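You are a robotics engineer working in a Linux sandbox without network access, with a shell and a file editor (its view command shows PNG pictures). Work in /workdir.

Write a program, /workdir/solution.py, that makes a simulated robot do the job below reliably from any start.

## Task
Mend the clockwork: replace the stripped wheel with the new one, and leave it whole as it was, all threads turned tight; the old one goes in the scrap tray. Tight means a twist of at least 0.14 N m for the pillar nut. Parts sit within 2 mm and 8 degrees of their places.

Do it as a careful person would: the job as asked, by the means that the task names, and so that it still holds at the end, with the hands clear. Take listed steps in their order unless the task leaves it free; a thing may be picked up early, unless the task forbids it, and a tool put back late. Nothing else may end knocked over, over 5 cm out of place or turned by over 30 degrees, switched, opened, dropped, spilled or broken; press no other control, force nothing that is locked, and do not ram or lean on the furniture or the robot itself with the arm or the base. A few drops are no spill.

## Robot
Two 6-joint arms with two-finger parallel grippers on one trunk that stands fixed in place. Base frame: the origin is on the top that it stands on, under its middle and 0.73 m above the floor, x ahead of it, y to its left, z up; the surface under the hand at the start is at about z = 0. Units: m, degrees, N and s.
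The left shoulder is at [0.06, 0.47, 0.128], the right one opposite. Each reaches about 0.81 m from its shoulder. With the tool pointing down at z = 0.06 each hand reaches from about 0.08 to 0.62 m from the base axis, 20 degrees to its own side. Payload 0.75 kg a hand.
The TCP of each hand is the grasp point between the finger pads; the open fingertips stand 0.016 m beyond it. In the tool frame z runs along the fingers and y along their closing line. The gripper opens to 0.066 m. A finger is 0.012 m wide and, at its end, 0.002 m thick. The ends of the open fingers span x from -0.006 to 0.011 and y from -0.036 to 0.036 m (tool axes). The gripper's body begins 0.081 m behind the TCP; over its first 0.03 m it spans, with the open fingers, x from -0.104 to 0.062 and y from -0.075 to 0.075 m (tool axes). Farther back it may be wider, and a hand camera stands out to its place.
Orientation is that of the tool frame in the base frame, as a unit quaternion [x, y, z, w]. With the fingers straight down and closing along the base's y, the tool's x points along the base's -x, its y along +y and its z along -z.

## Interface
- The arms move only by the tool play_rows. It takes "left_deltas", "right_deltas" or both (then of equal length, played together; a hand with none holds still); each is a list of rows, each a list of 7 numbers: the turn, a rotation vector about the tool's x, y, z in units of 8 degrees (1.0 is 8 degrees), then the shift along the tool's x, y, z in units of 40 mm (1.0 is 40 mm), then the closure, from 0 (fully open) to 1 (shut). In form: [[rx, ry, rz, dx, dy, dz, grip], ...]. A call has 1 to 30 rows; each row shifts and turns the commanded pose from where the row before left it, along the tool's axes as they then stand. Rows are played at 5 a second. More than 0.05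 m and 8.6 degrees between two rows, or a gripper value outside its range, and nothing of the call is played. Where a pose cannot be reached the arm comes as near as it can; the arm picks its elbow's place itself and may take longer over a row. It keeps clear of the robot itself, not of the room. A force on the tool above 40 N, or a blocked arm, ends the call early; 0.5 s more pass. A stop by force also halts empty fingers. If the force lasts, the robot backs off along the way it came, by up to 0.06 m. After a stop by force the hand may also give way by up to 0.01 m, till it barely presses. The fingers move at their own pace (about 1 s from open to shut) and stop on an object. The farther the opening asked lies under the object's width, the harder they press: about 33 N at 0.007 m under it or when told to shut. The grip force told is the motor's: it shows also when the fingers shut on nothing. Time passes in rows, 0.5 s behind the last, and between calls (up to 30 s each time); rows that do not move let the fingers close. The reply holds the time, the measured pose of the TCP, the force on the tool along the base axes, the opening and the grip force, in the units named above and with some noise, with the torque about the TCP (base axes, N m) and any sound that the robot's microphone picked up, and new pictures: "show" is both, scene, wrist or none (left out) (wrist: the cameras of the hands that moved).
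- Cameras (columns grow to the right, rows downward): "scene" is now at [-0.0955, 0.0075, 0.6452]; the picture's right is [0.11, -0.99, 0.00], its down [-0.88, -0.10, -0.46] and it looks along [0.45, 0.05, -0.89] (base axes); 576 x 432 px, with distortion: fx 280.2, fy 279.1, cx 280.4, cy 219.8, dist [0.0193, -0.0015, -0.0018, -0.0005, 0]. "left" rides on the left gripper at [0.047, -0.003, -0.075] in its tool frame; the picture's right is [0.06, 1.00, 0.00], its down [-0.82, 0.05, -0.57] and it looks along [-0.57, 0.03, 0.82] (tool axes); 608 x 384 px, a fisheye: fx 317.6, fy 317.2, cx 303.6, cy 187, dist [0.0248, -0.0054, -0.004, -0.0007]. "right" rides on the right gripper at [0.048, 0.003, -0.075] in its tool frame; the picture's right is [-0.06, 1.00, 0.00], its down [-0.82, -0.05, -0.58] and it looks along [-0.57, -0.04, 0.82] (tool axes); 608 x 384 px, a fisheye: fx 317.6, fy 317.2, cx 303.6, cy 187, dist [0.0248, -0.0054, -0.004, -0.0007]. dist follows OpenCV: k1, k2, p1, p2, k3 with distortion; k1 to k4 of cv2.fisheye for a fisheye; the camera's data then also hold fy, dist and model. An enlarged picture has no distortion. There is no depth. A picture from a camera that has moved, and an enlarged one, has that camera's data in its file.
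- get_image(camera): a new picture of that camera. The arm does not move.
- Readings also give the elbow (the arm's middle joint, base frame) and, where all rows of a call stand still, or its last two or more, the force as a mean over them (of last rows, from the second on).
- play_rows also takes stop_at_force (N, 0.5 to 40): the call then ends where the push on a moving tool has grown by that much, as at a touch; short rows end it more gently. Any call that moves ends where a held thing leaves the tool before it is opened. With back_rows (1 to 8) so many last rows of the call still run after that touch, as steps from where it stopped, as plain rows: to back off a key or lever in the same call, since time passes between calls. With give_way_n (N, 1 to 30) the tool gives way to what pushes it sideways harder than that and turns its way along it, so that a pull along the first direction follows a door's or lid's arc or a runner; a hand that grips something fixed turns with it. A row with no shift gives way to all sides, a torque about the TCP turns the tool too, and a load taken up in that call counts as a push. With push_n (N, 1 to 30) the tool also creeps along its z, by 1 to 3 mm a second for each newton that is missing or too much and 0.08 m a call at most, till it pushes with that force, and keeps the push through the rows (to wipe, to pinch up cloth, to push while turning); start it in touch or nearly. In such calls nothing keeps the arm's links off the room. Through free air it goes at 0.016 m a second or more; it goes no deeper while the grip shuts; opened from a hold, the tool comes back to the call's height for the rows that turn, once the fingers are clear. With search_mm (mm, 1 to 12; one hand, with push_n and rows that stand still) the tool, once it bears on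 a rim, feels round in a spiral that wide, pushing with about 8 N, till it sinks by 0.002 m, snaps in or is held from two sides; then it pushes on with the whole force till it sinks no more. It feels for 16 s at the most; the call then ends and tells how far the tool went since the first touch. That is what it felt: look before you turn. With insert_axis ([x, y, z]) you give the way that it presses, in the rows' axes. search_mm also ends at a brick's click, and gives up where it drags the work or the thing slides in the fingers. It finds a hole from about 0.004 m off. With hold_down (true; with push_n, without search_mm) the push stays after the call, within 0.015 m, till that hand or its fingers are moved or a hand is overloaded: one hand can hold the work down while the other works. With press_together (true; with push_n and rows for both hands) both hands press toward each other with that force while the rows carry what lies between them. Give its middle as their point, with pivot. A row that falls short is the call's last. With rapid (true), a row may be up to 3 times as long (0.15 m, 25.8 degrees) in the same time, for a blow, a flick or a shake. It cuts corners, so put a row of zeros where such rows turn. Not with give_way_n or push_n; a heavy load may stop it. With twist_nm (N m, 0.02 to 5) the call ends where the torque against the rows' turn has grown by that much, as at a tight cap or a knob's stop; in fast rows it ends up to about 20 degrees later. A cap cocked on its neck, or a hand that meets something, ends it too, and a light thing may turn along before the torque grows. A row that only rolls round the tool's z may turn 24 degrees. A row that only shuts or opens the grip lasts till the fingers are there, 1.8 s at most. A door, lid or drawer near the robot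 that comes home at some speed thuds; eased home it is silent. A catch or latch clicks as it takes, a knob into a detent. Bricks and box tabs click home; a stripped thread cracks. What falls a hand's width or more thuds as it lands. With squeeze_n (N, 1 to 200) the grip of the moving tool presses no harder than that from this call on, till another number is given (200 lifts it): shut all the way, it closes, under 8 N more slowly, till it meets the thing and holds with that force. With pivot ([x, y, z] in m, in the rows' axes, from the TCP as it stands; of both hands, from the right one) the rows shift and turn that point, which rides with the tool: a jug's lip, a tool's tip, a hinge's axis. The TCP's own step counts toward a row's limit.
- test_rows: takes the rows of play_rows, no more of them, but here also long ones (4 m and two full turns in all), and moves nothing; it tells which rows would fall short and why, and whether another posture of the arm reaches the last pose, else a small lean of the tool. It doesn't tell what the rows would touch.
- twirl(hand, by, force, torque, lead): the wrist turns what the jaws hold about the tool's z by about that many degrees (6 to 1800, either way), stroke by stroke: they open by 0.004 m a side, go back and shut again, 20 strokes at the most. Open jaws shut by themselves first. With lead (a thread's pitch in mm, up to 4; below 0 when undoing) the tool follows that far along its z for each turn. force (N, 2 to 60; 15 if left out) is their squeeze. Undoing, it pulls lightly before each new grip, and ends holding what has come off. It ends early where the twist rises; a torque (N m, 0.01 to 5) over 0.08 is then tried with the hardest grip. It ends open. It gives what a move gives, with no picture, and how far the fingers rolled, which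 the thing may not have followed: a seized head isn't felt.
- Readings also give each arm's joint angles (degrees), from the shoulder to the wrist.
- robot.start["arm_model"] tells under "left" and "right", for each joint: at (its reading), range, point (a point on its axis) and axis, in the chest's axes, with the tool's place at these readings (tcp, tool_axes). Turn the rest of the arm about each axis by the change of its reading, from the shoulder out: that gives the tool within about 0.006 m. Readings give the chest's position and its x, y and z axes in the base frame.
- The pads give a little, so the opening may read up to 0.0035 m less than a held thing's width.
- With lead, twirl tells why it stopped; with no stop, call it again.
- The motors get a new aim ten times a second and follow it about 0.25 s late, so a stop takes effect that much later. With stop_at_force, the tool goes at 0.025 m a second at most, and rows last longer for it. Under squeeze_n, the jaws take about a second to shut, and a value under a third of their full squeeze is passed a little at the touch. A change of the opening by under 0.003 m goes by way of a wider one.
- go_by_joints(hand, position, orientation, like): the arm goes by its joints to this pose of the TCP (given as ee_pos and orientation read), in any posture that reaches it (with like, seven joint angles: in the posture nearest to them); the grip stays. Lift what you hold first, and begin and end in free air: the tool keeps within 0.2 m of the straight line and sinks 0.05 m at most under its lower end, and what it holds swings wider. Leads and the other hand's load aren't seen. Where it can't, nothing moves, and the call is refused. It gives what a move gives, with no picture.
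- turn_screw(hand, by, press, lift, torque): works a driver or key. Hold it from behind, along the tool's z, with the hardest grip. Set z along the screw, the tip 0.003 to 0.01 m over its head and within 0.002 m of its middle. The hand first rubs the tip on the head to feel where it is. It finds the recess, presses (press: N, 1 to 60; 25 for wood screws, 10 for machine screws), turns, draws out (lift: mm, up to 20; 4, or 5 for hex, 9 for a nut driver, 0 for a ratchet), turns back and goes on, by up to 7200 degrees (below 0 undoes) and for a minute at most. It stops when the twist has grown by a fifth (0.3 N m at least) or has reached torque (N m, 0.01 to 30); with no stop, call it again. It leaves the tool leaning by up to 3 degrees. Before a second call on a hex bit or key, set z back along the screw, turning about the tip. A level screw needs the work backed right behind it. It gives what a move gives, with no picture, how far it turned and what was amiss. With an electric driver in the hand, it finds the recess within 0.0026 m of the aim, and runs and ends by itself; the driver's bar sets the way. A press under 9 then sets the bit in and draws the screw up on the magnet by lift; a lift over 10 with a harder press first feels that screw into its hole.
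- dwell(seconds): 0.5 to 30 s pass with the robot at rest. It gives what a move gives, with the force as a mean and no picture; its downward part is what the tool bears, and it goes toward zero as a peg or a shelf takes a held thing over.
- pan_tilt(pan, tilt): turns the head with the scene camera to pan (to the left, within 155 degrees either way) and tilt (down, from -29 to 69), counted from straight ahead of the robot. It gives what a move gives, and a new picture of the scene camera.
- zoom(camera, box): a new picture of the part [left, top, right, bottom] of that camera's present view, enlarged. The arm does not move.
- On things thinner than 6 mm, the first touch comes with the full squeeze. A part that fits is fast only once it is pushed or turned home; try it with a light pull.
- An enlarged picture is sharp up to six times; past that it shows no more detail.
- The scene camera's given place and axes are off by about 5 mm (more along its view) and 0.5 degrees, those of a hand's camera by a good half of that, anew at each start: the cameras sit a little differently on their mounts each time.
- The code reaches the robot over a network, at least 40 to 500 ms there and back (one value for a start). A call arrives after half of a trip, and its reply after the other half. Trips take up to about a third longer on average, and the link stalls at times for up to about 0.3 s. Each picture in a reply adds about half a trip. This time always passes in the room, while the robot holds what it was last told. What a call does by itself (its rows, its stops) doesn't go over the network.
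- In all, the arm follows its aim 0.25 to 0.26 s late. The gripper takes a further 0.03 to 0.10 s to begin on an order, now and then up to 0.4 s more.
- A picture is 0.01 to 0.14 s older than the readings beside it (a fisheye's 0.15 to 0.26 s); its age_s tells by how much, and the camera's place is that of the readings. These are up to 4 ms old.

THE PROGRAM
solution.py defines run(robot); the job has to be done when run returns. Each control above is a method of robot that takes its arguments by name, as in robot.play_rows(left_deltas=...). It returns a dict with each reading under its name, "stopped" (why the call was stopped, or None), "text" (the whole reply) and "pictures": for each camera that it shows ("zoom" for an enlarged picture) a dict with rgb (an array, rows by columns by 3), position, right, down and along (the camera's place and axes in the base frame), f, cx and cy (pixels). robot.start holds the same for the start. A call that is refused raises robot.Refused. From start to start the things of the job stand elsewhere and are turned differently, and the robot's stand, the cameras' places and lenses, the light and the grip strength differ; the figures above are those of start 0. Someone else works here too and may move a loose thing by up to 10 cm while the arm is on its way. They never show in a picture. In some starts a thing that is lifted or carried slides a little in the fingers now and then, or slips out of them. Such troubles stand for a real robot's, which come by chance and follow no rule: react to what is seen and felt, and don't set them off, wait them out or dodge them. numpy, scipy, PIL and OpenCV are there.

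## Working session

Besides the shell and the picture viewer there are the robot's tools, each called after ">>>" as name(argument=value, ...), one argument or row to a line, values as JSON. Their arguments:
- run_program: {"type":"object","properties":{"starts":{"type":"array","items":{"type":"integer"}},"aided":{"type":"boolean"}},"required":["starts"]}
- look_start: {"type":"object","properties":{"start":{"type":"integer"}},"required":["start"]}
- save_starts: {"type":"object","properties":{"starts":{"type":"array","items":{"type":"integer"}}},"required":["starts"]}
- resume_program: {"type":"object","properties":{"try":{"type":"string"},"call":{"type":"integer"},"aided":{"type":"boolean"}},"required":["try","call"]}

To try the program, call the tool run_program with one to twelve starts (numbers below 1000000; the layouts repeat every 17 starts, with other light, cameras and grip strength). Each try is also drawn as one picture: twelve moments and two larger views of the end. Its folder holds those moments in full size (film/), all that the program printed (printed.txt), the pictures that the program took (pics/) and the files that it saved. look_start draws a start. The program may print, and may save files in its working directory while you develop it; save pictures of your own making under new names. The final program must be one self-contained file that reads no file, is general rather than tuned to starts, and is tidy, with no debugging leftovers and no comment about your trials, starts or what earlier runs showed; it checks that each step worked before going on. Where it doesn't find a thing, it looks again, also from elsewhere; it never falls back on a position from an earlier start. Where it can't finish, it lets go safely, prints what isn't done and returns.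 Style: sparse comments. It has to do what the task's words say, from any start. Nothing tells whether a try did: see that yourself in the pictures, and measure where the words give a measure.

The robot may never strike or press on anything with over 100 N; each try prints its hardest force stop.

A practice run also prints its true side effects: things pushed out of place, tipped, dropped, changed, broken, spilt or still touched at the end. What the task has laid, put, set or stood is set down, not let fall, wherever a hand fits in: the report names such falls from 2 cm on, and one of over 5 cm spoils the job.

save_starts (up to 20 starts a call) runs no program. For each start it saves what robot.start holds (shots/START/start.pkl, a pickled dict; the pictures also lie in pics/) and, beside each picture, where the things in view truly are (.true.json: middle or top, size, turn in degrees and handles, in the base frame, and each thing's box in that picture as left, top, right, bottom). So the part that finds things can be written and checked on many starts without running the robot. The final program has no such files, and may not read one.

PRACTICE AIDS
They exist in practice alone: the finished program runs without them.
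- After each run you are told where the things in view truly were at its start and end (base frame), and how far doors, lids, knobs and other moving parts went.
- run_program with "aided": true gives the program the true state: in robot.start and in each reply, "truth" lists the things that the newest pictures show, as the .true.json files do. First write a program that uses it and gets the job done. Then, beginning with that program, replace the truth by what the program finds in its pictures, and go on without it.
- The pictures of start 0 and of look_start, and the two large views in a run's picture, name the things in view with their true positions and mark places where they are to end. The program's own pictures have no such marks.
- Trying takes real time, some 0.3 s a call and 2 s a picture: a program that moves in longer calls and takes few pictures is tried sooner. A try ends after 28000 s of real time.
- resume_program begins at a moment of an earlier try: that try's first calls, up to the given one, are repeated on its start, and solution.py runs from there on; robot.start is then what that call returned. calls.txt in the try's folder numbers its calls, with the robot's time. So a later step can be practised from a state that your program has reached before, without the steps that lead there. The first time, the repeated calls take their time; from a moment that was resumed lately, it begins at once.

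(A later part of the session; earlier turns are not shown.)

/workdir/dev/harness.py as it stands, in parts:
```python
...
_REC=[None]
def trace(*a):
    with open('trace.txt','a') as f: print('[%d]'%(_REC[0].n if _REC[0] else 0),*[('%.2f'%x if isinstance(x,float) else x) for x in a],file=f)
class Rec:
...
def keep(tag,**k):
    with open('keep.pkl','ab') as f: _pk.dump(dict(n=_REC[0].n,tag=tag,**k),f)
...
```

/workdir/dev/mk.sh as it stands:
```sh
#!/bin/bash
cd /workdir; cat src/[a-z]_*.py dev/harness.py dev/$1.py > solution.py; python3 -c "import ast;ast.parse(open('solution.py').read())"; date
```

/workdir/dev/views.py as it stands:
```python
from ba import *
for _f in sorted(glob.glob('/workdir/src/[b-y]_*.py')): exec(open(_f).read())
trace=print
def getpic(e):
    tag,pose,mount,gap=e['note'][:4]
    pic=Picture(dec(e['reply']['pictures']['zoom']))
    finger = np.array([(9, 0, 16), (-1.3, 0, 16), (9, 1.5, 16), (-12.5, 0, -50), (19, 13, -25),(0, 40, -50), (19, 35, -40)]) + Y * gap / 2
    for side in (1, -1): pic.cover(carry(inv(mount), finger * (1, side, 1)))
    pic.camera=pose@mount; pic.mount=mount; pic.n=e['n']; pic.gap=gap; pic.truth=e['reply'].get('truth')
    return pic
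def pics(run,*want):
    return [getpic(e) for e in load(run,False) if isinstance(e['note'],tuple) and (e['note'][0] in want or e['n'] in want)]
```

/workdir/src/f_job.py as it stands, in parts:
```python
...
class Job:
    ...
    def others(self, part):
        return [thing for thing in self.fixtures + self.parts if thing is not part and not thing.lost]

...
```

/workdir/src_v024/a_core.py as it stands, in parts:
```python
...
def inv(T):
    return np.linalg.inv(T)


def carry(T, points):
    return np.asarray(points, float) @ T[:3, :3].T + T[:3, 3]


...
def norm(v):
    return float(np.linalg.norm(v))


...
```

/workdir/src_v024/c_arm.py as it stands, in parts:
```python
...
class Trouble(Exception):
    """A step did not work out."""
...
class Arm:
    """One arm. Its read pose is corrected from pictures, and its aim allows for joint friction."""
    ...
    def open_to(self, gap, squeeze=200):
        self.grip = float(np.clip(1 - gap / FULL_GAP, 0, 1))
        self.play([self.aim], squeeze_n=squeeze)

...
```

```bash
cd /workdir && cat src/d_bench.py src/e_parts.py dev/harness.py; cat dev/tb.sh dev/ov.sh dev/tr.sh dev/ed.py
```

```text
# ---------------------------------------------------------------- the bench

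CELL = 2.0
GRID = np.dstack(np.meshgrid(np.arange(-130, 500, CELL), np.arange(-480, 480, CELL), indexing="ij"))
POLE, POLE_RADIUS = np.array([-22.0, 0.0]), 20.0  # carries the robot's head
POLE_FOOT = np.hypot(np.maximum(GRID[..., 0], 0), GRID[..., 1]) < 54
LEAFLET_SLOPE, LEAFLET_TOP = 0.33, 265.0
HAND_OUTLINE = np.array([(x, y * side, z) for side in (1, -1) for z in (-81, -130) for x, y in
                         [(-104, 0), (-104, 22), (-80, 22), (-55, 22), (-20, 50), (-20, 75), (0, 75),
                          (20, 75), (20, 50), (62, 14)]] + [(62, 0, -66), (0, 36, 16), (0, -36, 16)])


def disc(radius):
    return cv2.getStructuringElement(cv2.MORPH_ELLIPSE, (2 * round(radius / CELL) + 1,) * 2)


def opened(mask, radius):
    return cv2.morphologyEx(mask.astype(np.uint8), cv2.MORPH_OPEN, disc(radius)) > 0


def patches(mask):
    count, labels = cv2.connectedComponents(mask.astype(np.uint8))
    return [labels == k for k in range(1, count)]


def distance_from(mask):
    return cv2.distanceTransform((~mask).astype(np.uint8), cv2.DIST_L2, 5) * CELL


def cell_of(points):
    index = np.round((np.asarray(points)[..., :2] - GRID[0, 0]) / CELL).astype(int)
    return tuple(np.clip(index, 0, np.array(GRID.shape[:2]) - 1).T)


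class Bench:
    """The table as the head camera sees it, charted on a grid."""

    pose = np.eye(4)

    def __init__(self, robot):
        self.robot = robot
        self.trim = np.eye(4)
        self.whole = self.bare = self.warm = self.red = self.top = self.wall = None
        self.room = self.to_leaflet = self.at_first = self.changed = None

    def turn_head(self, pan, tilt):
        self.whole = Picture(self.robot.pan_tilt(pan=pan, tilt=tilt)["pictures"]["scene"])

    def view(self, at, half_x, half_y):
        corners = carry(inv(self.whole.read), lifted(box(half_x, half_y, at), 20))
        pixels = np.clip(self.whole.project(corners), 0, self.whole.size).round().astype(int)
        reply = self.robot.zoom(camera="scene", box=[*pixels.min(0).tolist(), *pixels.max(0).tolist()])
        picture = Picture(reply["pictures"]["zoom"])
        picture.camera = picture.read @ self.trim
        return picture

    def chart(self):
        picture = self.view((160, -20), 290, 470)
        rgb = picture.colours(picture.project(carry(inv(picture.camera), np.dstack([GRID, 0 * GRID[..., 0]]))))
        self.at_first = rgb if self.at_first is None else self.at_first
        self.changed = opened(np.linalg.norm(np.log((rgb + 14) / (self.at_first + 14)), axis=2) > 0.15, 4)
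        warm = tones(rgb)[1]
        self.warm = warm - np.percentile(warm[50:-70, 90:-90], 20)
        self.red = np.log((rgb[..., 0] + 14) * (rgb[..., 2] + 14) / (rgb[..., 1] + 14) ** 2) > 0.2
        self.bare = (self.warm < 0.11) & ~POLE_FOOT
        table = max(patches(opened(self.bare, 4)), key=np.sum)
        near, self.wall = np.percentile(GRID[table][:, 0], (0.3, 99.7))
        self.top = (GRID[..., 0] > near + 2) & (GRID[..., 0] < self.wall - 6)
        self.room = distance_from(~(self.bare & self.top))
        behind = GRID[..., 0] > self.wall - 12
        large = cv2.morphologyEx((~self.bare & self.top).astype(np.uint8), cv2.MORPH_OPEN, np.ones((61, 61)))
        tall = [patch for patch in patches(large) if (patch & behind).any()]
        self.to_leaflet = distance_from(np.any(tall + [np.zeros_like(behind)], 0))

    def level(self, picture, pose):
        """Trim the camera's pose so that a thing seen in this pose stands flat on the table."""
        self.trim = inv(picture.read) @ upright(pose) @ inv(pose) @ picture.camera
        self.at_first = None
        self.chart()

    def oblongs(self, size, red=False):
        """Poses of the warm or red patches, those nearest to this size first."""
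        found = []
        for patch in patches(opened((self.warm > 0.33) & (self.red == red) & self.top & (self.to_leaflet > 0), 3)):
            middle, sides, angle = cv2.minAreaRect(GRID[patch].astype(np.float32))
            pose = shift(*middle) @ turn(Z, wrap(angle + 90 * (sides[0] > sides[1]), 180))
            found.append((norm(np.sort(sides) - size), pose))
        return [pose for misfit, pose in sorted(found, key=lambda f: f[0]) if misfit < 70]

    def small_things(self):
        """Where something smaller than a hand lies."""
        covered = cv2.morphologyEx((~self.bare).astype(np.uint8), cv2.MORPH_CLOSE, disc(4)) > 0
        return opened(covered & ~opened(covered, 26) & self.top & (self.to_leaflet > 10), 4)

    def seen_at(self, point, z):
        """The point at this height on the head camera's line of sight through another."""
        ray = point - self.whole.read[:3, 3]
        return point + ray * (z - point[2]) / ray[2]

    def view_of(self, patch):
        """A picture of a patch of the chart, with all else blanked out."""
        low, high = GRID[patch].min(0), GRID[patch].max(0)
        picture = self.view(self.seen_at(np.r_[(low + high) / 2, 0], 20)[:2], *np.maximum((high - low) / 2, (50, 70)))
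        rays = picture.rays(np.dstack(np.indices(picture.covered.shape)[::-1])) @ picture.camera[:3, :3].T
        on_table = picture.camera[:3, 3] - rays * picture.camera[2, 3] / rays[:, 2:]
        picture.covered[:] = ~patch[cell_of(on_table)].reshape(picture.covered.shape)
        return picture

    def free_spots(self, radius, taken):
        room = self.room
        for at, size in taken:
            room = np.minimum(room, np.linalg.norm(GRID - at[:2], axis=2) - size)
        return GRID[::5, ::5][room[::5, ::5] > radius]

    def is_bare(self, picture, at, radius):
        """Whether a hand camera shows nothing but table round this spot."""
        points = carry(inv(picture.camera), lifted(GRID[np.linalg.norm(GRID - at, axis=2) < radius], 0))
        if not picture.shows(points).any():
            return False
        warm = tones(picture.colours(picture.project(points[picture.shows(points)])[None]))[1]
        trace("bare", np.percentile(warm, (5, 30, 50, 80, 90, 95, 99)), warm.size)
        return np.mean(warm > np.percentile(warm, 30) + 0.5) < 0.05

    def is_filled(self, tray):
        """Whether something lies on the red floor of the tray."""
        floor = inside(carry(tray, lifted(box(26, 36), 0))[:, :2], GRID.reshape(-1, 2))
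        trace("filled", np.mean(~self.red.ravel()[floor]), np.mean((self.changed | ~self.red).ravel()[floor]))
        return np.mean((self.changed | ~self.red).ravel()[floor]) > 0.012

    def relief(self, things, part):
        """How high the things stand over each cell. Unknown things away from the part count as low."""
        unknown = ~self.bare & (np.linalg.norm(GRID - part.at[:2], axis=2) > part.radius + 6)
        relief = unknown * np.float32(8)
        tops = [carry(thing.pose, shape.corners()[1]) for thing in things for shape in thing.shapes if shape.solid]
        for top in sorted(tops, key=lambda top: top[:, 2].max()):
            cv2.fillPoly(relief, [np.int32(cell_of(top)[::-1]).T.copy()], top[:, 2].max())
        return relief

    def clearance(self, hand):
        """How far a hand in this pose stays from the wall, the leaflet, the pole and what lies low."""
        points = carry(hand, HAND_OUTLINE)
        leaflet = self.to_leaflet[cell_of(points - np.outer(points[:, 2], X * LEAFLET_SLOPE))]
        leaflet = np.maximum(leaflet, points[:, 2] - LEAFLET_TOP)
        pole = np.linalg.norm(points[:, :2] - POLE, axis=1) - POLE_RADIUS
        low = np.clip(self.room[cell_of(points)], points[:, 2] - STUD_TOP, points[:, 2] - 10)[:-2]
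        return float(min(self.wall - points[:, 0].max(), leaflet.min(), pole.min(), low.min()))


# ---------------------------------------------------------------- things and parts

class Thing:
    """Something that lies on the bench, on another thing, or in a hand. Its place may be unknown."""

    astray = seated = False

    def __init__(self, name, shapes, on, local=None):
        self.name, self.shapes, self.on, self.local = name, shapes, on, local
        self.lost = local is None
        self.corners = np.concatenate([points for shape in shapes for points in shape.corners()])

    @property
    def pose(self):
        return self.on.pose @ self.local

    def put(self, on, pose):
        self.on, self.local, self.lost = on, inv(on.pose) @ pose, False

    def is_under(self, point):
        return not self.lost and (np.abs(carry(inv(self.pose), point)) < self.corners.max(0))[:2].all()


class Part(Thing):
    """A part of the clockwork. It is pinched at hold, and its guides enter its seat from entry above."""

    facing, grip_yaws, leans, twists, guides, steepest = 90, [0], [0], [0], [(0, 0, 0)], 20

    def __init__(self, name, shapes, frame, home):
        super().__init__(name, shapes, frame, home)
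        self.home, self.seated, self.failed_grips = home, True, []
        self.middle = (self.corners.min(0) + self.corners.max(0)) / 2
        self.radius = np.linalg.norm(self.corners - self.middle, axis=1).max()

    @property
    def at(self):
        return carry(self.pose, self.middle)

    @property
    def lean(self):
        """The lean of the hand that holds the part upright."""
        return float(np.degrees(np.arctan2(-self.local[0, 2], -self.local[2, 2])))

    @property
    def is_held_square(self):
        return abs(self.lean) < 19

    def hold_near(self, point):
        return self.hold

    def grounded(self, T, along=Z):
        return shift(*-along / along[2] * carry(T, self.corners)[:, 2].min()) @ T

    def at_rest(self, T):
        """The nearest pose in which the part could lie on a level face."""
        tip = min((tilt - tilt_of(T) for tilt in self.resting_tilts), key=abs)
        return moved(T @ shift(*self.middle), np.r_[0, 0, 0, tip * unit(np.cross(Z, T[:3, 2]))]) @ shift(*-self.middle)

    def grips(self):
        """Hand poses for taking the part, each with a measure of how awkward the hold is."""
        pose, tilt = self.pose, tilt_of(self.pose)
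        if tilt < self.steepest:
            return [(abs(lean - 1) / 6 + min(abs(wrap(yaw, self.period)), self.period / 8) / 6,
                     pose @ pinch_at(self.hold, self.facing + yaw, lean))
                    for yaw in self.grip_yaws for lean in self.leans]
        options, ground = [], carry(pose, self.corners)[:, 2].min()
        for side in (1, -1):
            for lean in range(-36, 49, 6):
                slant, hand = abs(tilt + side * lean), hand_down(0, 0, 0, heading(side * pose[:3, 2]), lean)
                hand = shift(*self.slanted_hold(slant, hand[:3, 2])) @ hand @ shift(*-PINCH)
                too_low = max(0, ground + 0.7 - carry(hand, FINGER[0])[:, 2].min())
                options.append((slant / 6 + 4 * (slant > 49), shift(z=too_low) @ hand))
        return options

    def slanted_hold(self, slant, along):
        """Where fingers end that point along this way, at this slant to the part's axis."""
        return self.at + 4 * along


class Nut(Part):
    hold, width, leans = 3.0 * Z, 18.5, [0, 24, -24]
    period, entry, grip_yaws, resting_tilts = 12, STUD_TOP - THREAD_TOP, range(0, 360, 12), (0, 90, 180)

    def __init__(self, name, frame, at):
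        super().__init__(name, NUT, frame, shift(*at, BRIDGE_TOP))

    @property
    def opening(self):
        return 26.0 if self.astray else 32.0

    def put(self, on, pose):
        super().put(on, pose if tilt_of(pose) < 100 else pose @ shift(z=NUT_HEIGHT) @ turn(X, 180))


class Bridge(Part):
    hold, width, opening = np.array([4.5, -21, -1.0]), 24.0, 40.0
    period, entry, guides = 360, STUD_TOP - BRIDGE_LOW, lifted(PILLARS, 0)
    grip_yaws, leans, steepest, resting_tilts = [0, 180], [0, 15, -15, 30, -30], 181, (0, 180)
    short_arm = np.array([-20.5, -1.7, -1.0])  # a second hold, for where the first leaves the hand no room

    def __init__(self, frame):
        super().__init__("bridge", BRIDGE, frame, shift(z=BRIDGE_LOW))

    @property
    def is_held_square(self):
        return super().is_held_square and self.local[0, 1] < -0.7

    def hold_near(self, point):
        return min(self.hold, self.short_arm, key=lambda hold: norm(hold - point))

    def grips(self):
        return super().grips() + [(8 + abs(lean) / 6, self.pose @ pinch_at(self.short_arm, yaw, lean))
                                  for yaw in (0, 180) for lean in self.leans]


class Arbor(Part):
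    width, opening, entry = 3.4, 20.0, BUSH_TOP - PLATE_TOP
    grip_yaws, leans, twists = range(0, 360, 6), [0, 12, -12, 25, -25], [0, -8, 8, -16, 16]

    def __init__(self, name, shapes, frame, bush, hold, period, resting_tilts):
        super().__init__(name, shapes, frame, shift(*BUSHES[bush], PLATE_TOP))
        self.hold, self.period, self.resting_tilts = hold * Z, period, resting_tilts
        self.facing = 132 if period == 360 else 90

    def slanted_hold(self, slant, along):
        if slant < 44:
            return carry(self.pose, self.hold + (1 + slant / 12) * Z)
        return carry(self.pose, self.hold + 6 * Z if slant < 94 else 4 * Z) + 3 * along


import pickle as _pk, time as _tm, glob as _gl, os as _os
np.set_printoptions(precision=2, suppress=True, linewidth=200)
_REC=[None]
def trace(*a):
    with open('trace.txt','a') as f: print('[%d]'%(_REC[0].n if _REC[0] else 0),*[('%.2f'%x if isinstance(x,float) else x) for x in a],file=f)
class Rec:
    def __init__(s,robot,n=0):
        s._r=robot; s.start=robot.start; s.Refused=robot.Refused; s.n=n; s.f=open('log.pkl','wb'); s.note=None; s._put('start',{},robot.start); _REC[0]=s; s.truth=robot.start.get('truth')
    def _put(s,name,k,r):
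        r=dict(r); r['pictures']={c:{**p,'rgb':cv2.imencode('.jpg',p['rgb'][...,::-1],[cv2.IMWRITE_JPEG_QUALITY,98,cv2.IMWRITE_JPEG_SAMPLING_FACTOR,cv2.IMWRITE_JPEG_SAMPLING_FACTOR_444])[1]} for c,p in (r.get('pictures') or {}).items()}
        _pk.dump(dict(n=s.n,name=name,args=k,reply=r,note=s.note,wall=_tm.time()),s.f); s.f.flush(); s.note=None
    def __reduce__(s): return (int,())
    def __getattr__(s,name):
        fn=getattr(s._r,name)
        def call(**k):
            s.n+=1
            try: r=fn(**k)
            except s.Refused as e:
                trace('REFUSED',name,e); raise
            s._put(name,k,r)
            if r.get('truth'): s.truth=r['truth']
            odd=[l for l in r['text'].split('\n') if not l.startswith(('time','left_','right_','chest','head pan','right joints allow','left joints allow','stops so far')) and 'f, cx and cy' not in l]
            if odd or r['stopped']: trace('  TEXT',name,odd,r['stopped'])
            return r
        return call
def keep(tag,**k):
    with open('keep.pkl','ab') as f: _pk.dump(dict(n=_REC[0].n,tag=tag,**k),f)
def _enc(o,memo):
    if isinstance(o,Rec): return ('@rec',)
    if isinstance(o,np.ndarray) and o.size>1e5 and o.dtype!=bool: return ('@h',str(o.dtype),np.clip(o,-6e4,6e4).astype('float16'))
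    for k,v in globals().items():
        if k.isupper() and v is o and isinstance(o,list): return ('@g',k)
    if isinstance(o,(list,tuple)): return ('@s',type(o).__name__,[_enc(x,memo) for x in o])
    if isinstance(o,dict): return ('@d',[(k,_enc(v,memo)) for k,v in o.items()])
    if type(o).__name__ in globals() and hasattr(o,'__dict__') and not isinstance(o,Rotation):
        if id(o) in memo: return ('@r',memo[id(o)])
        memo[id(o)]=len(memo); return ('@o',type(o).__name__,memo[id(o)],_enc(o.__dict__,memo))
    return ('@v',o)
def _dec(e,memo):
    t=e[0]
    if t=='@rec': return _REC[0]
    if t=='@h': return e[2].astype(e[1])
    if t=='@g': return globals()[e[1]]
    if t=='@s': return (list if e[1]=='list' else tuple)(_dec(x,memo) for x in e[2])
    if t=='@d': return {k:_dec(v,memo) for k,v in e[1]}
    if t=='@r': return memo[e[1]]
    if t=='@o':
        o=object.__new__(globals()[e[1]]); memo[e[2]]=o; o.__dict__.update(_dec(e[3],memo)); return o
    return e[1]
def checkpoint(tag,state):
    _pk.dump(_enc(state,{}),open('cp_%d.pkl'%_REC[0].n,'wb')); trace('CHECKPOINT',tag)
def restore(robot,run,n):
    rec=Rec(robot,n)
    return rec,_dec(_pk.load(open(_gl.glob('/workdir/runs/%s/cp_%d.pkl'%(run if isinstance(run,str) else '%03d_*'%run,n))[0],'rb')),{})
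def true_pose(name,k=0):
    t=[t for t in _REC[0].truth if t['name']==name and 'centre' in t][k]
    return shift(*np.array(t['centre'][:2])*1000)@turn(Z,t['yaw']+90)
def tr(*names):
    for t in _REC[0].truth or []:
        if any(n in t['name'] for n in names) and 'centre' in t: trace('   TRUE',t['name'],np.array(t['centre'])*1e3,np.array(t['foot_top_z'])*1e3,t['yaw'],t['tilt'])
def trace_note(a):
    _REC[0].note=('look',a.pose,a.mount,a.gap,a.part.name if a.part else None,a.part.local if a.part else None)
_K=[0]
def trace_step(j,action,part):
    checkpoint('',j); trace('=== STEP',_K[0],action.__name__,part.name); _K[0]+=1
def revive(robot,run,n,first):
    """An old-style checkpoint, as a Job of today."""
    rec,o=restore(robot,run,n)
    rec.start=_pk.load(open('/workdir/runs/%s/log.pkl'%first,'rb'))['reply']
    j=Job(rec); j.bench.__dict__.update(o.bench.__dict__)
    m={id(o.bench):j.bench,id(o.right):j.right,id(o.left):j.left}
    new={t.name:t for t in [j.frame,j.block,j.tray,*j.parts]}; old=[o.frame,o.block,o.tray,*o.parts]
    for t in old: m[id(t)]=new[t.name]
    for t in old:
        q=new[t.name]; q.on,q.local,q.lost=m[id(t.on)],t.local,False; q.seated=t.on is o.frame
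    for a in (o.right,o.left): m[id(a)].__dict__.update({**a.__dict__,'part':a.part and m[id(a.part)]})
    return rec,j
#!/bin/bash
# tb.sh run : troubles, retries and tightening for all starts of a run
for d in /workdir/runs/$(printf %03d $1)_start*; do
echo -n "== ${d##*start}: "; grep -h "TROUBLE\|tightened\|inserted" $d/trace.txt | awk '/inserted/{if($NF>1.8||$NF<-2.5)print;next} /tightened/{print $1,"T",$(NF-1),$NF;next} {print}' | sed 's/ wheel//; s/TROUBLE the/!/; s/is not where it should be/missing/; s/inserted/ins/' | cut -c1-70 | uniq -f1 | tr '\n' ';' | cut -c1-${WW:-700}; echo; done
#!/bin/bash
# ov.sh run start : steps and troubles in one paragraph
f=$(ls -d /workdir/runs/$(printf %03d $1)_start$2)/trace.txt
echo "== $2"; grep "=== STEP\|TROUBLE\|stopped in" $f | sed 's/=== STEP //; s/TEXT play_rows .*\] stopped/stopped/; s/; the commanded.*//; s/the \(right\|left\) arm was stopped.*//; s/take_off/off/; s/put_away/away/; s/put_back/back/; s/ wheel//; s/  */ /g' | cut -c1-${W:-110} | tr '\n' ';' | cut -c1-${WW:-2500}; echo
#!/bin/bash
# tr.sh run start fromcall tocall [exclude]
f=$(ls -d /workdir/runs/$(printf %03d $1)_start$2)/trace.txt
awk -v a=$3 -v b=$4 '{n=substr($1,2)+0} n>=a && n<=b' $f | grep -v "stops so far\|TEXT test_rows .'every\|CHECKPOINT" | grep -v "${5:-settle\|glide\|lower\|closed}" | sed 's/  */ /g; s/\[ /[/g' | cut -c1-${W:-150}
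def sub(path,old,new,count=1):
    p='/workdir/src/'+path; s=open(p).read()
    assert s.count(old)>=1,(path,old[:60])
    assert count!=1 or s.count(old)==1,('many',path,old[:60])
    open(p,'w').write(s.replace(old,new))
def between(path,start,end,new):
    p='/workdir/src/'+path; s=open(p).read(); a=s.index(start); b=s.index(end,a+1) if end else len(s)
    open(p,'w').write(s[:a]+new+s[b:])
```

```bash
cd /workdir && dev/mk.sh e20 && cd dev && timeout 550 python3 replay.py 23:41 120 2>&1 | tail -5; cat dr.py; cat replay.py
```

```text
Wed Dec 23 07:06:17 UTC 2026
# dr.py run:start : steps, drops, where things landed, troubles
import sys,re; from rd import *
for run in sys.argv[1:]:
    out=[];last=None
    for l in open(folder(run)+'/trace.txt'):
        l=re.sub(' +',' ',l.strip()); n=l.split()[0]
        if '=== DROP' in l: out.append('\n'+n+' DROP '+l.split('DROP ')[1].split('[')[0]+str(np.array(l.split('[')[-1][:-1].split(),float).round().astype(int)))
        elif '=== STEP' in l and ' drop ' not in l: out.append(n+' '.join(l.split()[4:6]).replace('take_off','off').replace('put_',''))
        elif 'TROUBLE' in l and 'dropped' not in l: out.append('!'+re.sub('the |right | wheel','',l.split('TROUBLE ')[1])[:48].replace('is not where it should be','missing'))
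        elif 'GIVEN' in l: out.append('GIVEN UP')
        elif ' true [' in l:
            t=l.split('true ')[1].replace('.','')
            if t!=last: out.append('@'+t); last=t
    print('==',run,*out)
# replay.py run:start : feed logged replies to the program till the calls differ in kind (catches slips of the pen early)
import sys,os; from rd import *
L=load(sys.argv[1],False); os.makedirs('/tmp/rp',exist_ok=True); os.chdir('/tmp/rp'); os.system('rm -f /tmp/rp/*')
import glob; PNG=sorted(glob.glob(folder(sys.argv[1])+'/pics/*.png'),key=lambda f:int(os.path.basename(f).split('_')[0]))[3:]
class Done(Exception): pass
class R:
    class Refused(Exception): pass
    start=L[0]['reply']; k=0
    def __getattr__(s,name):
        def call(**a):
            R.k+=1
            while L[R.k]['name']!=name:
                if name=='test_rows': R.k-=1; return dict(text='every row is in reach',stopped=None)
                if name=='play_rows' and L[R.k]['name']=='zoom' and L[R.k]['args']['camera']!='scene':
                    R.k-=1; return [e for e in L[:R.k+1] if e['name']=='play_rows'][-1]['reply']
                R.k+=1
            if R.k>int(sys.argv[2]): raise Done()
            r=L[R.k]['reply']
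            for p in r['pictures'].values():
                dec(p); i=sum(bool(e['reply']['pictures']) for e in L[1:R.k])
                if i<len(PNG):
                    im=cv2.imread(PNG[i])[...,::-1]
                    if im.shape==p['rgb'].shape and np.abs(im.astype(int)-p['rgb']).mean()<3: p['rgb']=im
            return r
        return call
for p in R.start['pictures'].values(): dec(p)
g={}; exec(open('/workdir/solution.py').read(),g)
try: g['run'](R())
except Done: pass
```

```bash
cd /workdir && cat > dev/e22.py <<'EOF'
_run=run
_D=dict(plan={},count={},t0=None,now=0.0,z0=None,due=None,rng=None,job=None)
_note=Arm.note
def _n(s,reply):
    _D['now']=reply['time']; return _note(s,reply)
Arm.note=_n
_grasp=Job.grasp
def _g(s,arm,part):
    _grasp(s,arm,part); k=_D['count'][part.name]=_D['count'].get(part.name,0)+1
    phase='back' if s.old.on is s.tray else 'away'
    _D.update(job=s,z0=arm.read[2,3],t0=None,due=_D['plan'].pop((part.name,phase),None))
Job.grasp=_g
_play=Arm.play
def _p(s,aims,**o):
    if s.part and _D['due'] is not None:
        if _D['t0'] is None and s.read[2,3]>_D['z0']+12: _D['t0']=0
        if _D['t0'] is not None:
            _D['t0']+=1
            if len(aims)>12 and o.get('rapid') or _D['t0']>_D['due']:
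                if len(aims)>12 and o.get('rapid'): _play(s,aims[:max(1,int(len(aims)*_D['rng'].uniform(.15,.9)))],**o)
                _D['due']=None; part=s.part
                trace('=== DROP',part.name,part.at,carry(inv(_D['job'].frame.pose),part.at))
                s.open_to(s.gap+9); s.open_to(0)
                raise Trouble('dropped')
    return _play(s,aims,**o)
Arm.play=_p
_pick=Job.pick
def _pk2(s,part,picture,near,reach,known):
    key={'near nut':'pillar nut','far nut':'pillar nut','bridge':'train bridge','anchor':'blue anchor'}.get(part.name,part.name)
    ts=[t for t in _REC[0].truth or [] if t['name']==key and 'centre' in t]
    if 'nut' in key:
        other=[n for n in s.nuts if n is not part][0]
        ts=[t for t in sorted(ts,key=lambda t:-norm(np.array(t['centre'])*1e3-other.at)) if norm(np.array(t['centre'])*1e3-other.at)>10]
    t=ts[0] if ts else None
    keep('hunt',part=part.name,near=np.array(near),reach=reach,camera=picture.camera,covered=np.packbits(picture.covered>0),known=[(x.name,x.pose) for x in s.others(part)],true=t,believed=None if part.local is None else part.pose)
    if t: trace('   true',np.array(t['centre'])*1e3,t['tilt'])
    return _pick(s,part,picture,near,reach,known)
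Job.pick=_pk2
CARRIES=[('anchor','away'),('anchor','back'),('escape wheel','away'),('escape wheel','back'),('fourth wheel','away'),('fourth wheel','back'),('stripped wheel','away'),('new wheel','back'),('bridge','away'),('bridge','back'),('near nut','back'),('far nut','back')]
def run(robot):
    rng=_D['rng']=np.random.default_rng(int(abs(robot.start['left_ee_pos'][0])*1e5))
    _D['plan']={CARRIES[k]:rng.choice([0,1,9,9]) for k in rng.choice(len(CARRIES),3,replace=False)}
    rec=Rec(robot); trace('PLAN',_D['plan'])
    _run(rec)
EOF
dev/mk.sh e22 && cd dev && timeout 550 python3 replay.py 23:41 150 2>&1 | tail -5; grep "PLAN\|DROP\|STEP" /tmp/rp/trace.txt
```

```text
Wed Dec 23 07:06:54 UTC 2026
[0] PLAN {('escape wheel', 'back'): np.int64(0), ('bridge', 'away'): np.int64(0), ('stripped wheel', 'away'): np.int64(1)}
[17] === STEP 0 take_off far nut
[92] === STEP 1 put_away far nut
[107] === STEP 2 take_off near nut
```

>>> run_program(
  starts=[47,51,52,53],
  aided=true,
)

```text
start 47: the program ran to its end; ended at 3683 s after 2765 calls; force stops 0; side effects: none; picture: runs/025_start47/film.png
truly, at the start (base frame, m): new wheel middle [0.298, 0.026, 0.021], turned 114.0 degrees; fourth wheel middle [0.18, 0.044, 0.04], turned -90.0 degrees; escape wheel middle [0.172, 0.026, 0.04], turned -90.0 degrees; blue anchor middle [0.173, 0.011, 0.04], turned -90.0 degrees; train bridge middle [0.163, 0.026, 0.057], turned -90.0 degrees; pillar nut middle [0.145, 0.063, 0.063], turned -90.0 degrees; pillar nut middle [0.179, -0.011, 0.063], turned -90.0 degrees; stripped wheel middle [0.171, 0.065, 0.04], turned -90.0 degrees; scrap tray top [0.027, 0.287, 0.004], turned -73.0 degrees; leaflet middle [0.331, 0.359, 0.133], turned -88.0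 degrees; brass frame middle [0.171, 0.065, 0.043], turned -90.0 degrees; arbor block middle [0.103, -0.16, 0.009], turned -77.0 degrees; bridge rest middle [0.073, 0.164, 0.007], turned -60.0 degrees; scrap tray middle [0.027, 0.287, 0.011], turned -73.0 degrees
truly, at the end (base frame, m): new wheel middle [0.171, 0.065, 0.04], turned 90.0 degrees; fourth wheel middle [0.18, 0.044, 0.04], turned -90.0 degrees; escape wheel middle [0.171, 0.026, 0.04], turned -164.0 degrees; blue anchor middle [0.173, 0.011, 0.04], turned -89.0 degrees; train bridge middle [0.163, 0.026, 0.057], turned -91.0 degrees; pillar nut middle [0.05, -0.069, 0.005], turned 59.0 degrees; pillar nut middle [0.214, -0.086, 0.005], turned -23.0 degrees; stripped wheel middle [0.032, 0.302, 0.021], turned -86.0 degrees; scrap tray top [0.027, 0.287, 0.004], turned -73.0 degrees; leaflet middle [0.331, 0.359, 0.133], turned -88.0 degrees; scrap tray middle [0.027, 0.287, 0.011], turned -73.0 degrees; arbor block middle [0.102, -0.168, 0.009], turned -77.0 degrees; bridge rest middle [0.073, 0.164, 0.007], turned -60.0 degrees; brass frame middle [0.171, 0.065, 0.043], turned -90.0 degrees
Giving up: the near nut is not where it should be
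Not done: the near nut is not fitted; the far nut is not fitted

start 51: the program ran to its end; ended at 1188 s after 1020 calls; force stops 0; side effects: none; picture: runs/025_start51/film.png
truly, at the start (base frame, m): new wheel middle [0.069, -0.167, 0.021], turned 124.0 degrees; fourth wheel middle [0.18, -0.056, 0.04], turned -90.0 degrees; escape wheel middle [0.172, -0.074, 0.04], turned -90.0 degrees; blue anchor middle [0.173, -0.089, 0.04], turned -90.0 degrees; train bridge middle [0.163, -0.074, 0.057], turned -90.0 degrees; pillar nut middle [0.145, -0.037, 0.063], turned -90.0 degrees; pillar nut middle [0.179, -0.111, 0.063], turned -90.0 degrees; stripped wheel middle [0.171, -0.035, 0.04], turned -90.0 degrees; scrap tray top [0.112, 0.3, 0.004], turned -78.0 degrees; brass frame middle [0.171, -0.035, 0.043], turned -90.0 degrees; leaflet middle [0.322, 0.302, 0.133], turned -88.0 degrees; arbor block middle [0.184, -0.324, 0.009], turned -68.0 degrees; bridge rest middle [0.103, 0.173, 0.007], turned -64.0 degrees; scrap tray middle [0.112, 0.3, 0.011], turned -78.0 degrees
truly, at the end (base frame, m): new wheel middle [0.171, -0.035, 0.04], turned 90.0 degrees; fourth wheel middle [0.054, -0.352, 0.012], turned 175.0 degrees; escape wheel middle [0.143, -0.288, 0.029], turned -90.0 degrees; blue anchor middle [0.189, -0.263, 0.028], turned -85.0 degrees; train bridge middle [0.281, -0.24, 0.002], turned -90.0 degrees; pillar nut middle [0.27, -0.16, 0.005], turned -22.0 degrees; pillar nut middle [0.21, -0.189, 0.005], turned -83.0 degrees; stripped wheel middle [0.113, 0.299, 0.025], turned -90.0 degrees; scrap tray top [0.112, 0.3, 0.004], turned -78.0 degrees; leaflet middle [0.322, 0.302, 0.133], turned -88.0 degrees;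 arbor block middle [0.184, -0.324, 0.009], turned -68.0 degrees; scrap tray middle [0.112, 0.3, 0.011], turned -78.0 degrees; bridge rest middle [0.103, 0.173, 0.007], turned -64.0 degrees; brass frame middle [0.171, -0.035, 0.043], turned -90.0 degrees
Giving up: the left hand cannot get there
Not done: the fourth wheel is not fitted; the escape wheel is not fitted; the anchor is not fitted; the bridge is not fitted; the near nut is not fitted; the far nut is not fitted

start 52: the program ran to its end; ended at 1482 s after 916 calls; force stops 0; side effects: t escape is still touched; picture: runs/025_start52/film.png
truly, at the start (base frame, m): new wheel middle [0.042, -0.095, 0.021], turned 63.0 degrees; fourth wheel middle [0.18, -0.106, 0.04], turned -90.0 degrees; escape wheel middle [0.172, -0.124, 0.04], turned -90.0 degrees; blue anchor middle [0.173, -0.139, 0.04], turned -90.0 degrees; train bridge middle [0.163, -0.124, 0.057], turned -90.0 degrees; pillar nut middle [0.145, -0.087, 0.063], turned -90.0 degrees; pillar nut middle [0.179, -0.161, 0.063], turned -90.0 degrees; stripped wheel middle [0.171, -0.085, 0.04], turned -90.0 degrees; scrap tray top [0.041, 0.212, 0.004], turned -81.0 degrees; arbor block middle [0.188, -0.35, 0.009], turned -56.0 degrees; leaflet middle [0.336, 0.204, 0.133], turned -90.0 degrees; brass frame middle [0.171, -0.085, 0.043], turned -90.0 degrees
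truly, at the end (base frame, m): new wheel middle [0.171, -0.085, 0.04], turned 89.0 degrees; fourth wheel middle [0.18, -0.106, 0.04], turned -90.0 degrees; escape wheel middle [0.14, -0.275, 0.31], turned 92.0 degrees; blue anchor middle [0.181, -0.293, 0.029], turned -90.0 degrees; train bridge middle [0.292, -0.196, 0.002], turned -90.0 degrees; pillar nut middle [0.151, -0.234, 0.005], turned -83.0 degrees; pillar nut middle [0.223, -0.235, 0.005], turned 83.0 degrees; stripped wheel middle [0.041, 0.211, 0.025], turned -90.0 degrees; scrap tray top [0.041, 0.212, 0.004], turned -81.0 degrees; leaflet middle [0.336, 0.204, 0.133], turned -90.0 degrees; arbor block middle [0.188, -0.351, 0.009], turned -56.0 degrees; scrap tray middle [0.041, 0.212, 0.011], turned -81.0 degrees; brass frame middle [0.171, -0.085, 0.043], turned -90.0 degrees; bridge rest middle [0.185, 0.079, 0.007], turned -114.0 degrees
Giving up: stopped in row 20 (right hand): the arm was blocked (forearm on something outside); the commanded pose is now the measured one
While clearing away: stopped in row 6 (right hand): the arm was blocked (forearm on something outside); the commanded pose is now the measured one
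Not done: the escape wheel is not fitted; the anchor is not fitted; the bridge is not fitted; the near nut is not fitted; the far nut is not fitted

start 53: the program ran to its end; ended at 1421 s after 1061 calls; force stops 0; side effects: none; picture: runs/025_start53/film.png
truly, at the start (base frame, m): new wheel middle [0.075, -0.086, 0.021], turned -53.0 degrees; fourth wheel middle [0.18, -0.056, 0.04], turned -90.0 degrees; escape wheel middle [0.172, -0.074, 0.04], turned -90.0 degrees; blue anchor middle [0.173, -0.089, 0.04], turned -90.0 degrees; train bridge middle [0.163, -0.074, 0.057], turned -90.0 degrees; pillar nut middle [0.145, -0.037, 0.063], turned -90.0 degrees; pillar nut middle [0.179, -0.111, 0.063], turned -90.0 degrees; stripped wheel middle [0.171, -0.035, 0.04], turned -90.0 degrees; scrap tray top [0.036, 0.138, 0.004], turned -92.0 degrees; brass frame middle [0.171, -0.035, 0.043], turned -90.0 degrees; leaflet middle [0.308, 0.308, 0.133], turned -91.0 degrees; bridge rest middle [0.152, 0.232, 0.007], turned -120.0 degrees; arbor block middle [0.116, -0.305, 0.009], turned -124.0 degrees; scrap tray middle [0.036, 0.138, 0.011], turned -92.0 degrees
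truly, at the end (base frame, m): new wheel middle [0.171, -0.035, 0.04], turned -90.0 degrees; fourth wheel middle [0.18, -0.056, 0.04], turned -90.0 degrees; escape wheel middle [0.171, -0.074, 0.04], turned -91.0 degrees; blue anchor middle [0.173, -0.088, 0.04], turned -90.0 degrees; train bridge middle [0.163, -0.073, 0.057], turned -90.0 degrees; pillar nut middle [0.145, -0.037, 0.063], turned 17.0 degrees; pillar nut middle [0.179, -0.111, 0.063], turned -42.0 degrees; stripped wheel middle [0.035, 0.139, 0.025], turned -90.0 degrees; scrap tray top [0.036, 0.138, 0.004], turned -92.0 degrees; leaflet middle [0.308, 0.308, 0.133], turned -91.0 degrees; arbor block middle [0.117, -0.305, 0.009], turned -124.0 degrees; bridge rest middle [0.152, 0.232, 0.007], turned -120.0 degrees; scrap tray middle [0.036, 0.138, 0.011], turned -92.0 degrees; brass frame middle [0.171, -0.035, 0.043], turned -90.0 degrees
The clockwork is mended.
```

```bash
cd /workdir/dev && grep -h PLAN ../runs/025*/trace.txt | sed 's/np.int64//g'; python3 dr.py 25:51 25:52 25:53 | cut -c1-1500; python3 dr.py 25:47 | cut -c1-3000
```

```text
[0] PLAN {('stripped wheel', 'away'): (1), ('near nut', 'back'): (9), ('escape wheel', 'away'): (1)}
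[0] PLAN {('far nut', 'back'): (0), ('fourth wheel', 'back'): (9), ('fourth wheel', 'away'): (1)}
[0] PLAN {('anchor', 'away'): (0), ('stripped wheel', 'away'): (0), ('escape wheel', 'back'): (1)}
[0] PLAN {('fourth wheel', 'back'): (9), ('fourth wheel', 'away'): (1), ('new wheel', 'back'): (0)}
== 25:51 @[ 69 -167 21] 0 [15]off far [90]away far [105]off near [182]away near [197]off bridge [218]away bridge [233]off anchor [252]away anchor [271]off escape [291]away escape [311]off fourth [332]away fourth 
[334] DROP fourth wheel [  32 -212  112] @[334 -26 12] 123 [349]take fourth [373]away fourth @[ 338 -354 14] 49 [395]take fourth [419]away fourth [444]off stripped [472]away stripped [494]back new [535]back fourth 
[556] DROP fourth wheel [  30 -273  108] @[ 54 -352 12] 123 [571]take fourth !left hand cannot get there [604]take fourth !left hand cannot get there [637]take fourth !left hand cannot get there [669]take fourth !left hand cannot get there [701]take fourth !left hand cannot get there [733]take fourth !left hand cannot get there [765]take fourth !left hand cannot get there [798]take fourth !left hand cannot get there [831]take fourth !left hand cannot get there [863]take fourth !left hand cannot get there [896]take fourth !left hand cannot get there [928]take fourth !left hand cannot get there [960]take fourth !left hand cannot get there [992]take fourth !left hand cannot get there
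== 25:52 @[ 42 -95 21] 0 [14]off far [93]away far [108]off near [184]away near [199]off bridge [218]away bridge [233]off anchor 
[251] DROP anchor [  2 -55  57] @[ 169 -134 44] 20 [264]take anchor [287]away anchor [316]off escape [335]away escape [358]off fourth [377]away fourth [398]off stripped 
[416] DROP stripped wheel [ 0  0 59] @[171 -85 40] 0 [426]take stripped [447]away stripped [469]back new !new missing @[ 0 -138 17] 37 [482]take new [506]away new [527]back new [578]back fourth [616]back escape 
[636] DROP escape wheel [ -7 -93 107] @[ 185 -222 11] 120 [664]take escape !escape missing @[ 180 -221 11] 120 [727]take escape !something is in way of hand [751]take escape !something is in way of hand [770]take escape !escape missing [823]take escape [848]away escape !stopped in row 19 (hand): arm was blocked (forea [857]away escape !stopped in row 22 (hand): arm was blocked (forea [866]away escape !stopped in row 20 (hand): arm was blocked (forea [875]away escape !stopped in row 21 (hand): arm was blocked (forea [884]away escape !stopped in row 21 (hand): arm was blocked (forea [893]away escape !stopped in row 21 (hand): arm was blocked (forea [902]away escape !stopped in row 21 (hand): arm was blocked (forea [911]away escape !stopped in row 20 (hand): arm was blocked (forea
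== 25:53 @[ 75 -86 21] 0 [14]off far [91]away far [106]off near [178]away near [194]off bridge [213]away bridge [228]off anchor [248]away anchor [271]off escape [291]away escape [311]off fourth 
[328] DROP fourth wheel [  9 -22  57] @[180 -56 40] 1 [338]take fourth [359]away fourth [380]off stripped [403]away stripped [424]back new 
[437] DROP new wheel [-96 -52  33] [446]away new [480]back new [533]back fourth 
[556] DROP fourth wheel [ -49 -178  107] @[ 155 -180 14] 48 [567]take fourth [591]away fourth [628]back fourth [676]back escape [722]back anchor [772]back bridge [814]back near [945]back far [1057]set_anchor anchor
== 25:47 @[298 26 21] 0 [18]off far [95]away far [110]off near [197]away near [213]off bridge [233]away bridge [248]off anchor [270]away anchor [292]off escape 
[310] DROP escape wheel [ -1 -46  65] @[162 22 30] 60 [323]take escape [349]away escape [375]off fourth !fourth does not come free [406]off fourth [430]away fourth [451]off stripped 
[473] DROP stripped wheel [-1  4 56] [482]away stripped [503]back new [547]back fourth [597]back escape [641]back anchor [690]back bridge [740]back near 
[763] DROP near nut [ 52 -78  97] @[239 -13 5] 180 [774]back near !near nut does not go into its place [932]away near [948]back near !near nut does not go into its place [1097]away near [1113]back near !near nut does not go into its place [1266]away near [1282]back near !near nut does not go into its place [1465]away near [1481]back near !near nut does not go into its place [1620]away near [1636]back near !near nut does not go into its place [1801]away near [1817]back near !near nut does not go into its place [1976]away near [1992]back near !near nut does not go into its place [2142]away near [2163]back near !near nut does not go into its place [2316]away near [2332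]back near !near nut does not go into its place [2497]away near [2514]back near !stopped in row 9 (hand): held thing left tool; c [2575]back near !near nut missing
```

```bash
cd /workdir/dev && W=170 ./tr.sh 25 47 763 850 "settle\|glide\|closed\|TRUE\|oblong" | head -70
```

```text
[763] === DROP near nut [220.74 -17.02 97.12] [52.5 -78.23 97.12]
[765] TROUBLE dropped
[773] true [239. -13. 5.] 180
[773] hunt near nut [287.94 14.24 12. ] 0.00 [299.64 35.95 17.43] 70.39 -66.59
[774] true [239. -13. 5.] 180
[774] hunt near nut [202.14 -15.88 40. ] 0.70 [234.52 -17.06 7.06] 179.64 166.84
[774] === STEP 22 put_back near nut
[775] easiest 60 [235.07 -13.64 19. ] 103.72 0.00 27.57
[778] see near nut 0.62 [0.67 -0.17 0.67 0.31 0.03 -0.21] [236.59 -17.31 0.67] 0.32 133.51
[782] see near nut 0.51 [0.14 0.12 -0.35 0.01 0.04 -0.04] [236.73 -17.19 0.32] 0.33 133.47
[799] held near nut 0.37 [0.15 -0.02 -0.15 0.03 -0.2 0.86] 0.44 [0.18 -0.04 -0.65 0.04 -3.42 0.88] 18.60
[800] easiest 0 [142.87 63.11 82.47] 89.44 0.96 78.22
[802] held near nut 0.42 [-0.06 -0.02 0.36 0.02 0.16 -0.47] 0.46 [-0.14 0.01 0.02 0.07 -3.04 -0.45] 18.60
[802] fix 0.67 [-0.11 0.25 -0.12 0.03 -0.06 -0.12]
[808] held near nut 0.45 [-0.06 0. 0.08 0.05 -0.12 -0.27] 0.47 [-0.32 0.02 0.01 -0.05 -3.79 -0.88] 18.60
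[808] fix 0.64 [0.01 0.03 0.22 -0.01 -0.24 0.01]
[819] lower [0.62 0.83 -7.38 0.03 0.41 -0.13] 2.50 2.70 2.40
[820] lower [0.47 0.25 -4.98 0.11 0.49 -0.28] 2.50 2.39 2.40
[821] lower [0.37 -0.48 -3.18 0.03 0.41 -0.28] 2.50 1.80 4.00
[822] lower [-0.06 -0.31 -0.9 -0.04 0.5 -0.24] 2.50 2.28 2.10
[823] lower [0.28 -0.37 1.11 -0.21 0.34 -0.22] 2.50 2.01 2.30
[824] lower [0.18 -0.47 1.61 -0.21 0.34 -0.22] 2.50 0.50 2.60
[825] lower [0.27 -0.07 4.9 -0.21 0.34 -0.18] 3.50 3.30 8.10
[825] inserted near nut -4.90
[829] held near nut 0.42 [-0.02 -0.01 0.13 0.01 0.13 -0.2 ] 0.44 [-0.17 -0. 0.43 0. 0.01 -0.07] 18.60
[829] fix 0.63 [-0.15 -0.38 -0.17 0.08 0.11 -0.01]
[832] held near nut 0.42 [-0.03 -0. 0.03 0.02 -0.05 -0.44] 0.47 [-0.09 0.02 -0.55 0.02 -3.81 -0.16] 18.60
[832] fix 0.64 [0.04 0.26 0.09 -0.16 -0.07 -0.04]
[837] lower [0.21 -0.6 -7.24 0.13 0.47 -0.09] 2.50 2.41 3.40
[838] lower [-0.17 -0.94 -6.12 -0.02 0.63 -0.07] 2.50 1.12 1.70
[839] lower [-0.16 -1.04 -6.12 -0.02 0.64 0.1 ] 2.50 0.00 0.80
[840] lower [-0.19 -1.59 -5.41 -0.19 0.64 -0.05] 3.50 0.70 5.00
[841] lower [-0.01 -2.16 -5.51 -0.67 0.65 -0.03] 2.50 -0.10 3.90
[842] lower [0.02 -2.25 -5.48 -0.98 0.81 0. ] 3.50 0.03 5.20
[843] lower [0.1 -2.56 -5.56 -1.63 0.83 0.21] 4.50 -0.08 5.60
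[844] lower [0.17 -2.67 -5.46 -2.28 0.84 0.41] 5.50 0.10 6.00
[844] inserted near nut 5.46
[848] held near nut 0.41 [-0.01 0.02 -0.04 -0.02 -0.08 -0.26] 0.46 [0.06 0.07 -0.67 -0.13 -3.14 0.55] 18.60
[848] fix 0.66 [-0.03 0.01 -0.03 0.02 0.06 0.04]
```

```bash
cd /workdir/dev && cat mv.py rd.py tru.py; grep "inserted near" ../runs/025_start47/trace.txt | awk '{printf "%s ",$NF}'; echo; grep -h "inserted .*nut" ../runs/02[34]_start*/trace.txt | awk '{printf "%s ",$NF}'
```

```text
# mv.py run:start:call ... : hand pictures side by side, with the held part as believed
from views import *
from vis import draw
import sys
SH={'anchor':ANCHOR,'bridge':BRIDGE,'escape wheel':ESCAPE_WHEEL,'fourth wheel':FOURTH_WHEEL,'new wheel':THIRD_WHEEL,'stripped wheel':THIRD_WHEEL,'near nut':NUT,'far nut':NUT}
ims=[];C={}
for a in sys.argv[1:]:
    run,n=a.rsplit(':',1); L=C.get(run) or C.setdefault(run,load(run,False))
    e=[e for e in L if e['name']=='zoom' and e['n']>=int(n)][0]
    p=Picture(dec(e['reply']['pictures']['zoom'])); it=[]
    if isinstance(e['note'],tuple):
        p=getpic(e)
        if e['note'][4]: it=[(SH[e['note'][4]],inv(p.mount)@e['note'][5])]
    im=cv2.resize(draw(p,it),(400,400*p.size[1]//p.size[0]),interpolation=cv2.INTER_AREA); im=cv2.copyMakeBorder(im,0,400-len(im),0,0,0)
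    cv2.putText(im,'%s:%d'%(run,e['n']),(3,14),0,.5,(255,255,0),1); ims.append(im)
while len(ims)%4 and len(ims)>4: ims.append(0*ims[0])
cv2.imwrite('../pics/a.png',np.vstack([np.hstack(ims[k:k+4]) for k in range(0,len(ims),4)])[...,::-1])
import pickle,cv2,glob,numpy as np
np.set_printoptions(precision=3,suppress=True,linewidth=200)
def folder(run):
    run=str(run).split(':'); return sorted(glob.glob(f'/workdir/runs/{int(run[0]):03d}_start'+(run[1] if len(run)>1 else '*')))[0]
def load(run,pics=True):
    out=[]
    with open(folder(run)+'/log.pkl','rb') as f:
        while True:
            try: e=pickle.load(f)
            except Exception: break
            if pics:
                for p in e['reply']['pictures'].values(): dec(p)
            out.append(e)
    return out
def dec(p):
    if p['rgb'].ndim<3: p['rgb']=np.ascontiguousarray(cv2.imdecode(p['rgb'],1)[...,::-1])
    return p
import sys
from rd import *
last=None
for e in load(sys.argv[1],False):
    if int(sys.argv[3])<=e['n']<=int(sys.argv[4]):
        cur=[(np.round(np.array(t['centre'])*1e3).astype(int).tolist(),t['yaw'],t['tilt']) for t in e['reply'].get('truth') or [] if sys.argv[2] in t['name'] and 'centre' in t]
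        if cur and cur!=last: print(e['n'],*cur,e['reply'].get('right_finger_gap'),end=' | '); last=cur
print()
-4.90 5.46 -3.73 -3.92 -3.81 -4.04 6.00 -4.56 5.76 -4.86 5.52 -3.64 -4.11 -4.58 -5.00 -3.34 -3.80 4.59 -3.42 -3.18 -4.30 -3.90 -5.15 -4.15 -4.13 -5.09 -3.50 5.16 -5.21 5.36 5.25 5.35 -5.07 -4.03 5.08 -3.39 -3.50 -4.80 -3.74 -5.26 5.19 -4.09 -3.58 -4.20 -3.38 5.56 -5.32 -3.73 5.03 4.70 -5.56 -3.68 5.11 4.93 -4.34 -3.84 -3.85 -4.70 -4.83 -3.88 -3.44 -4.47 5.55 -3.97 -3.52 -3.40 5.39 -3.08 5.45 5.24 1.53 
-0.05 0.13 0.47 -0.09 0.37 -0.27 0.51 0.02 0.60 0.05 0.36 -0.21 0.40 -0.11 1.28 -0.57 0.68 -0.15 -0.08 0.11 -0.10 0.12 
```

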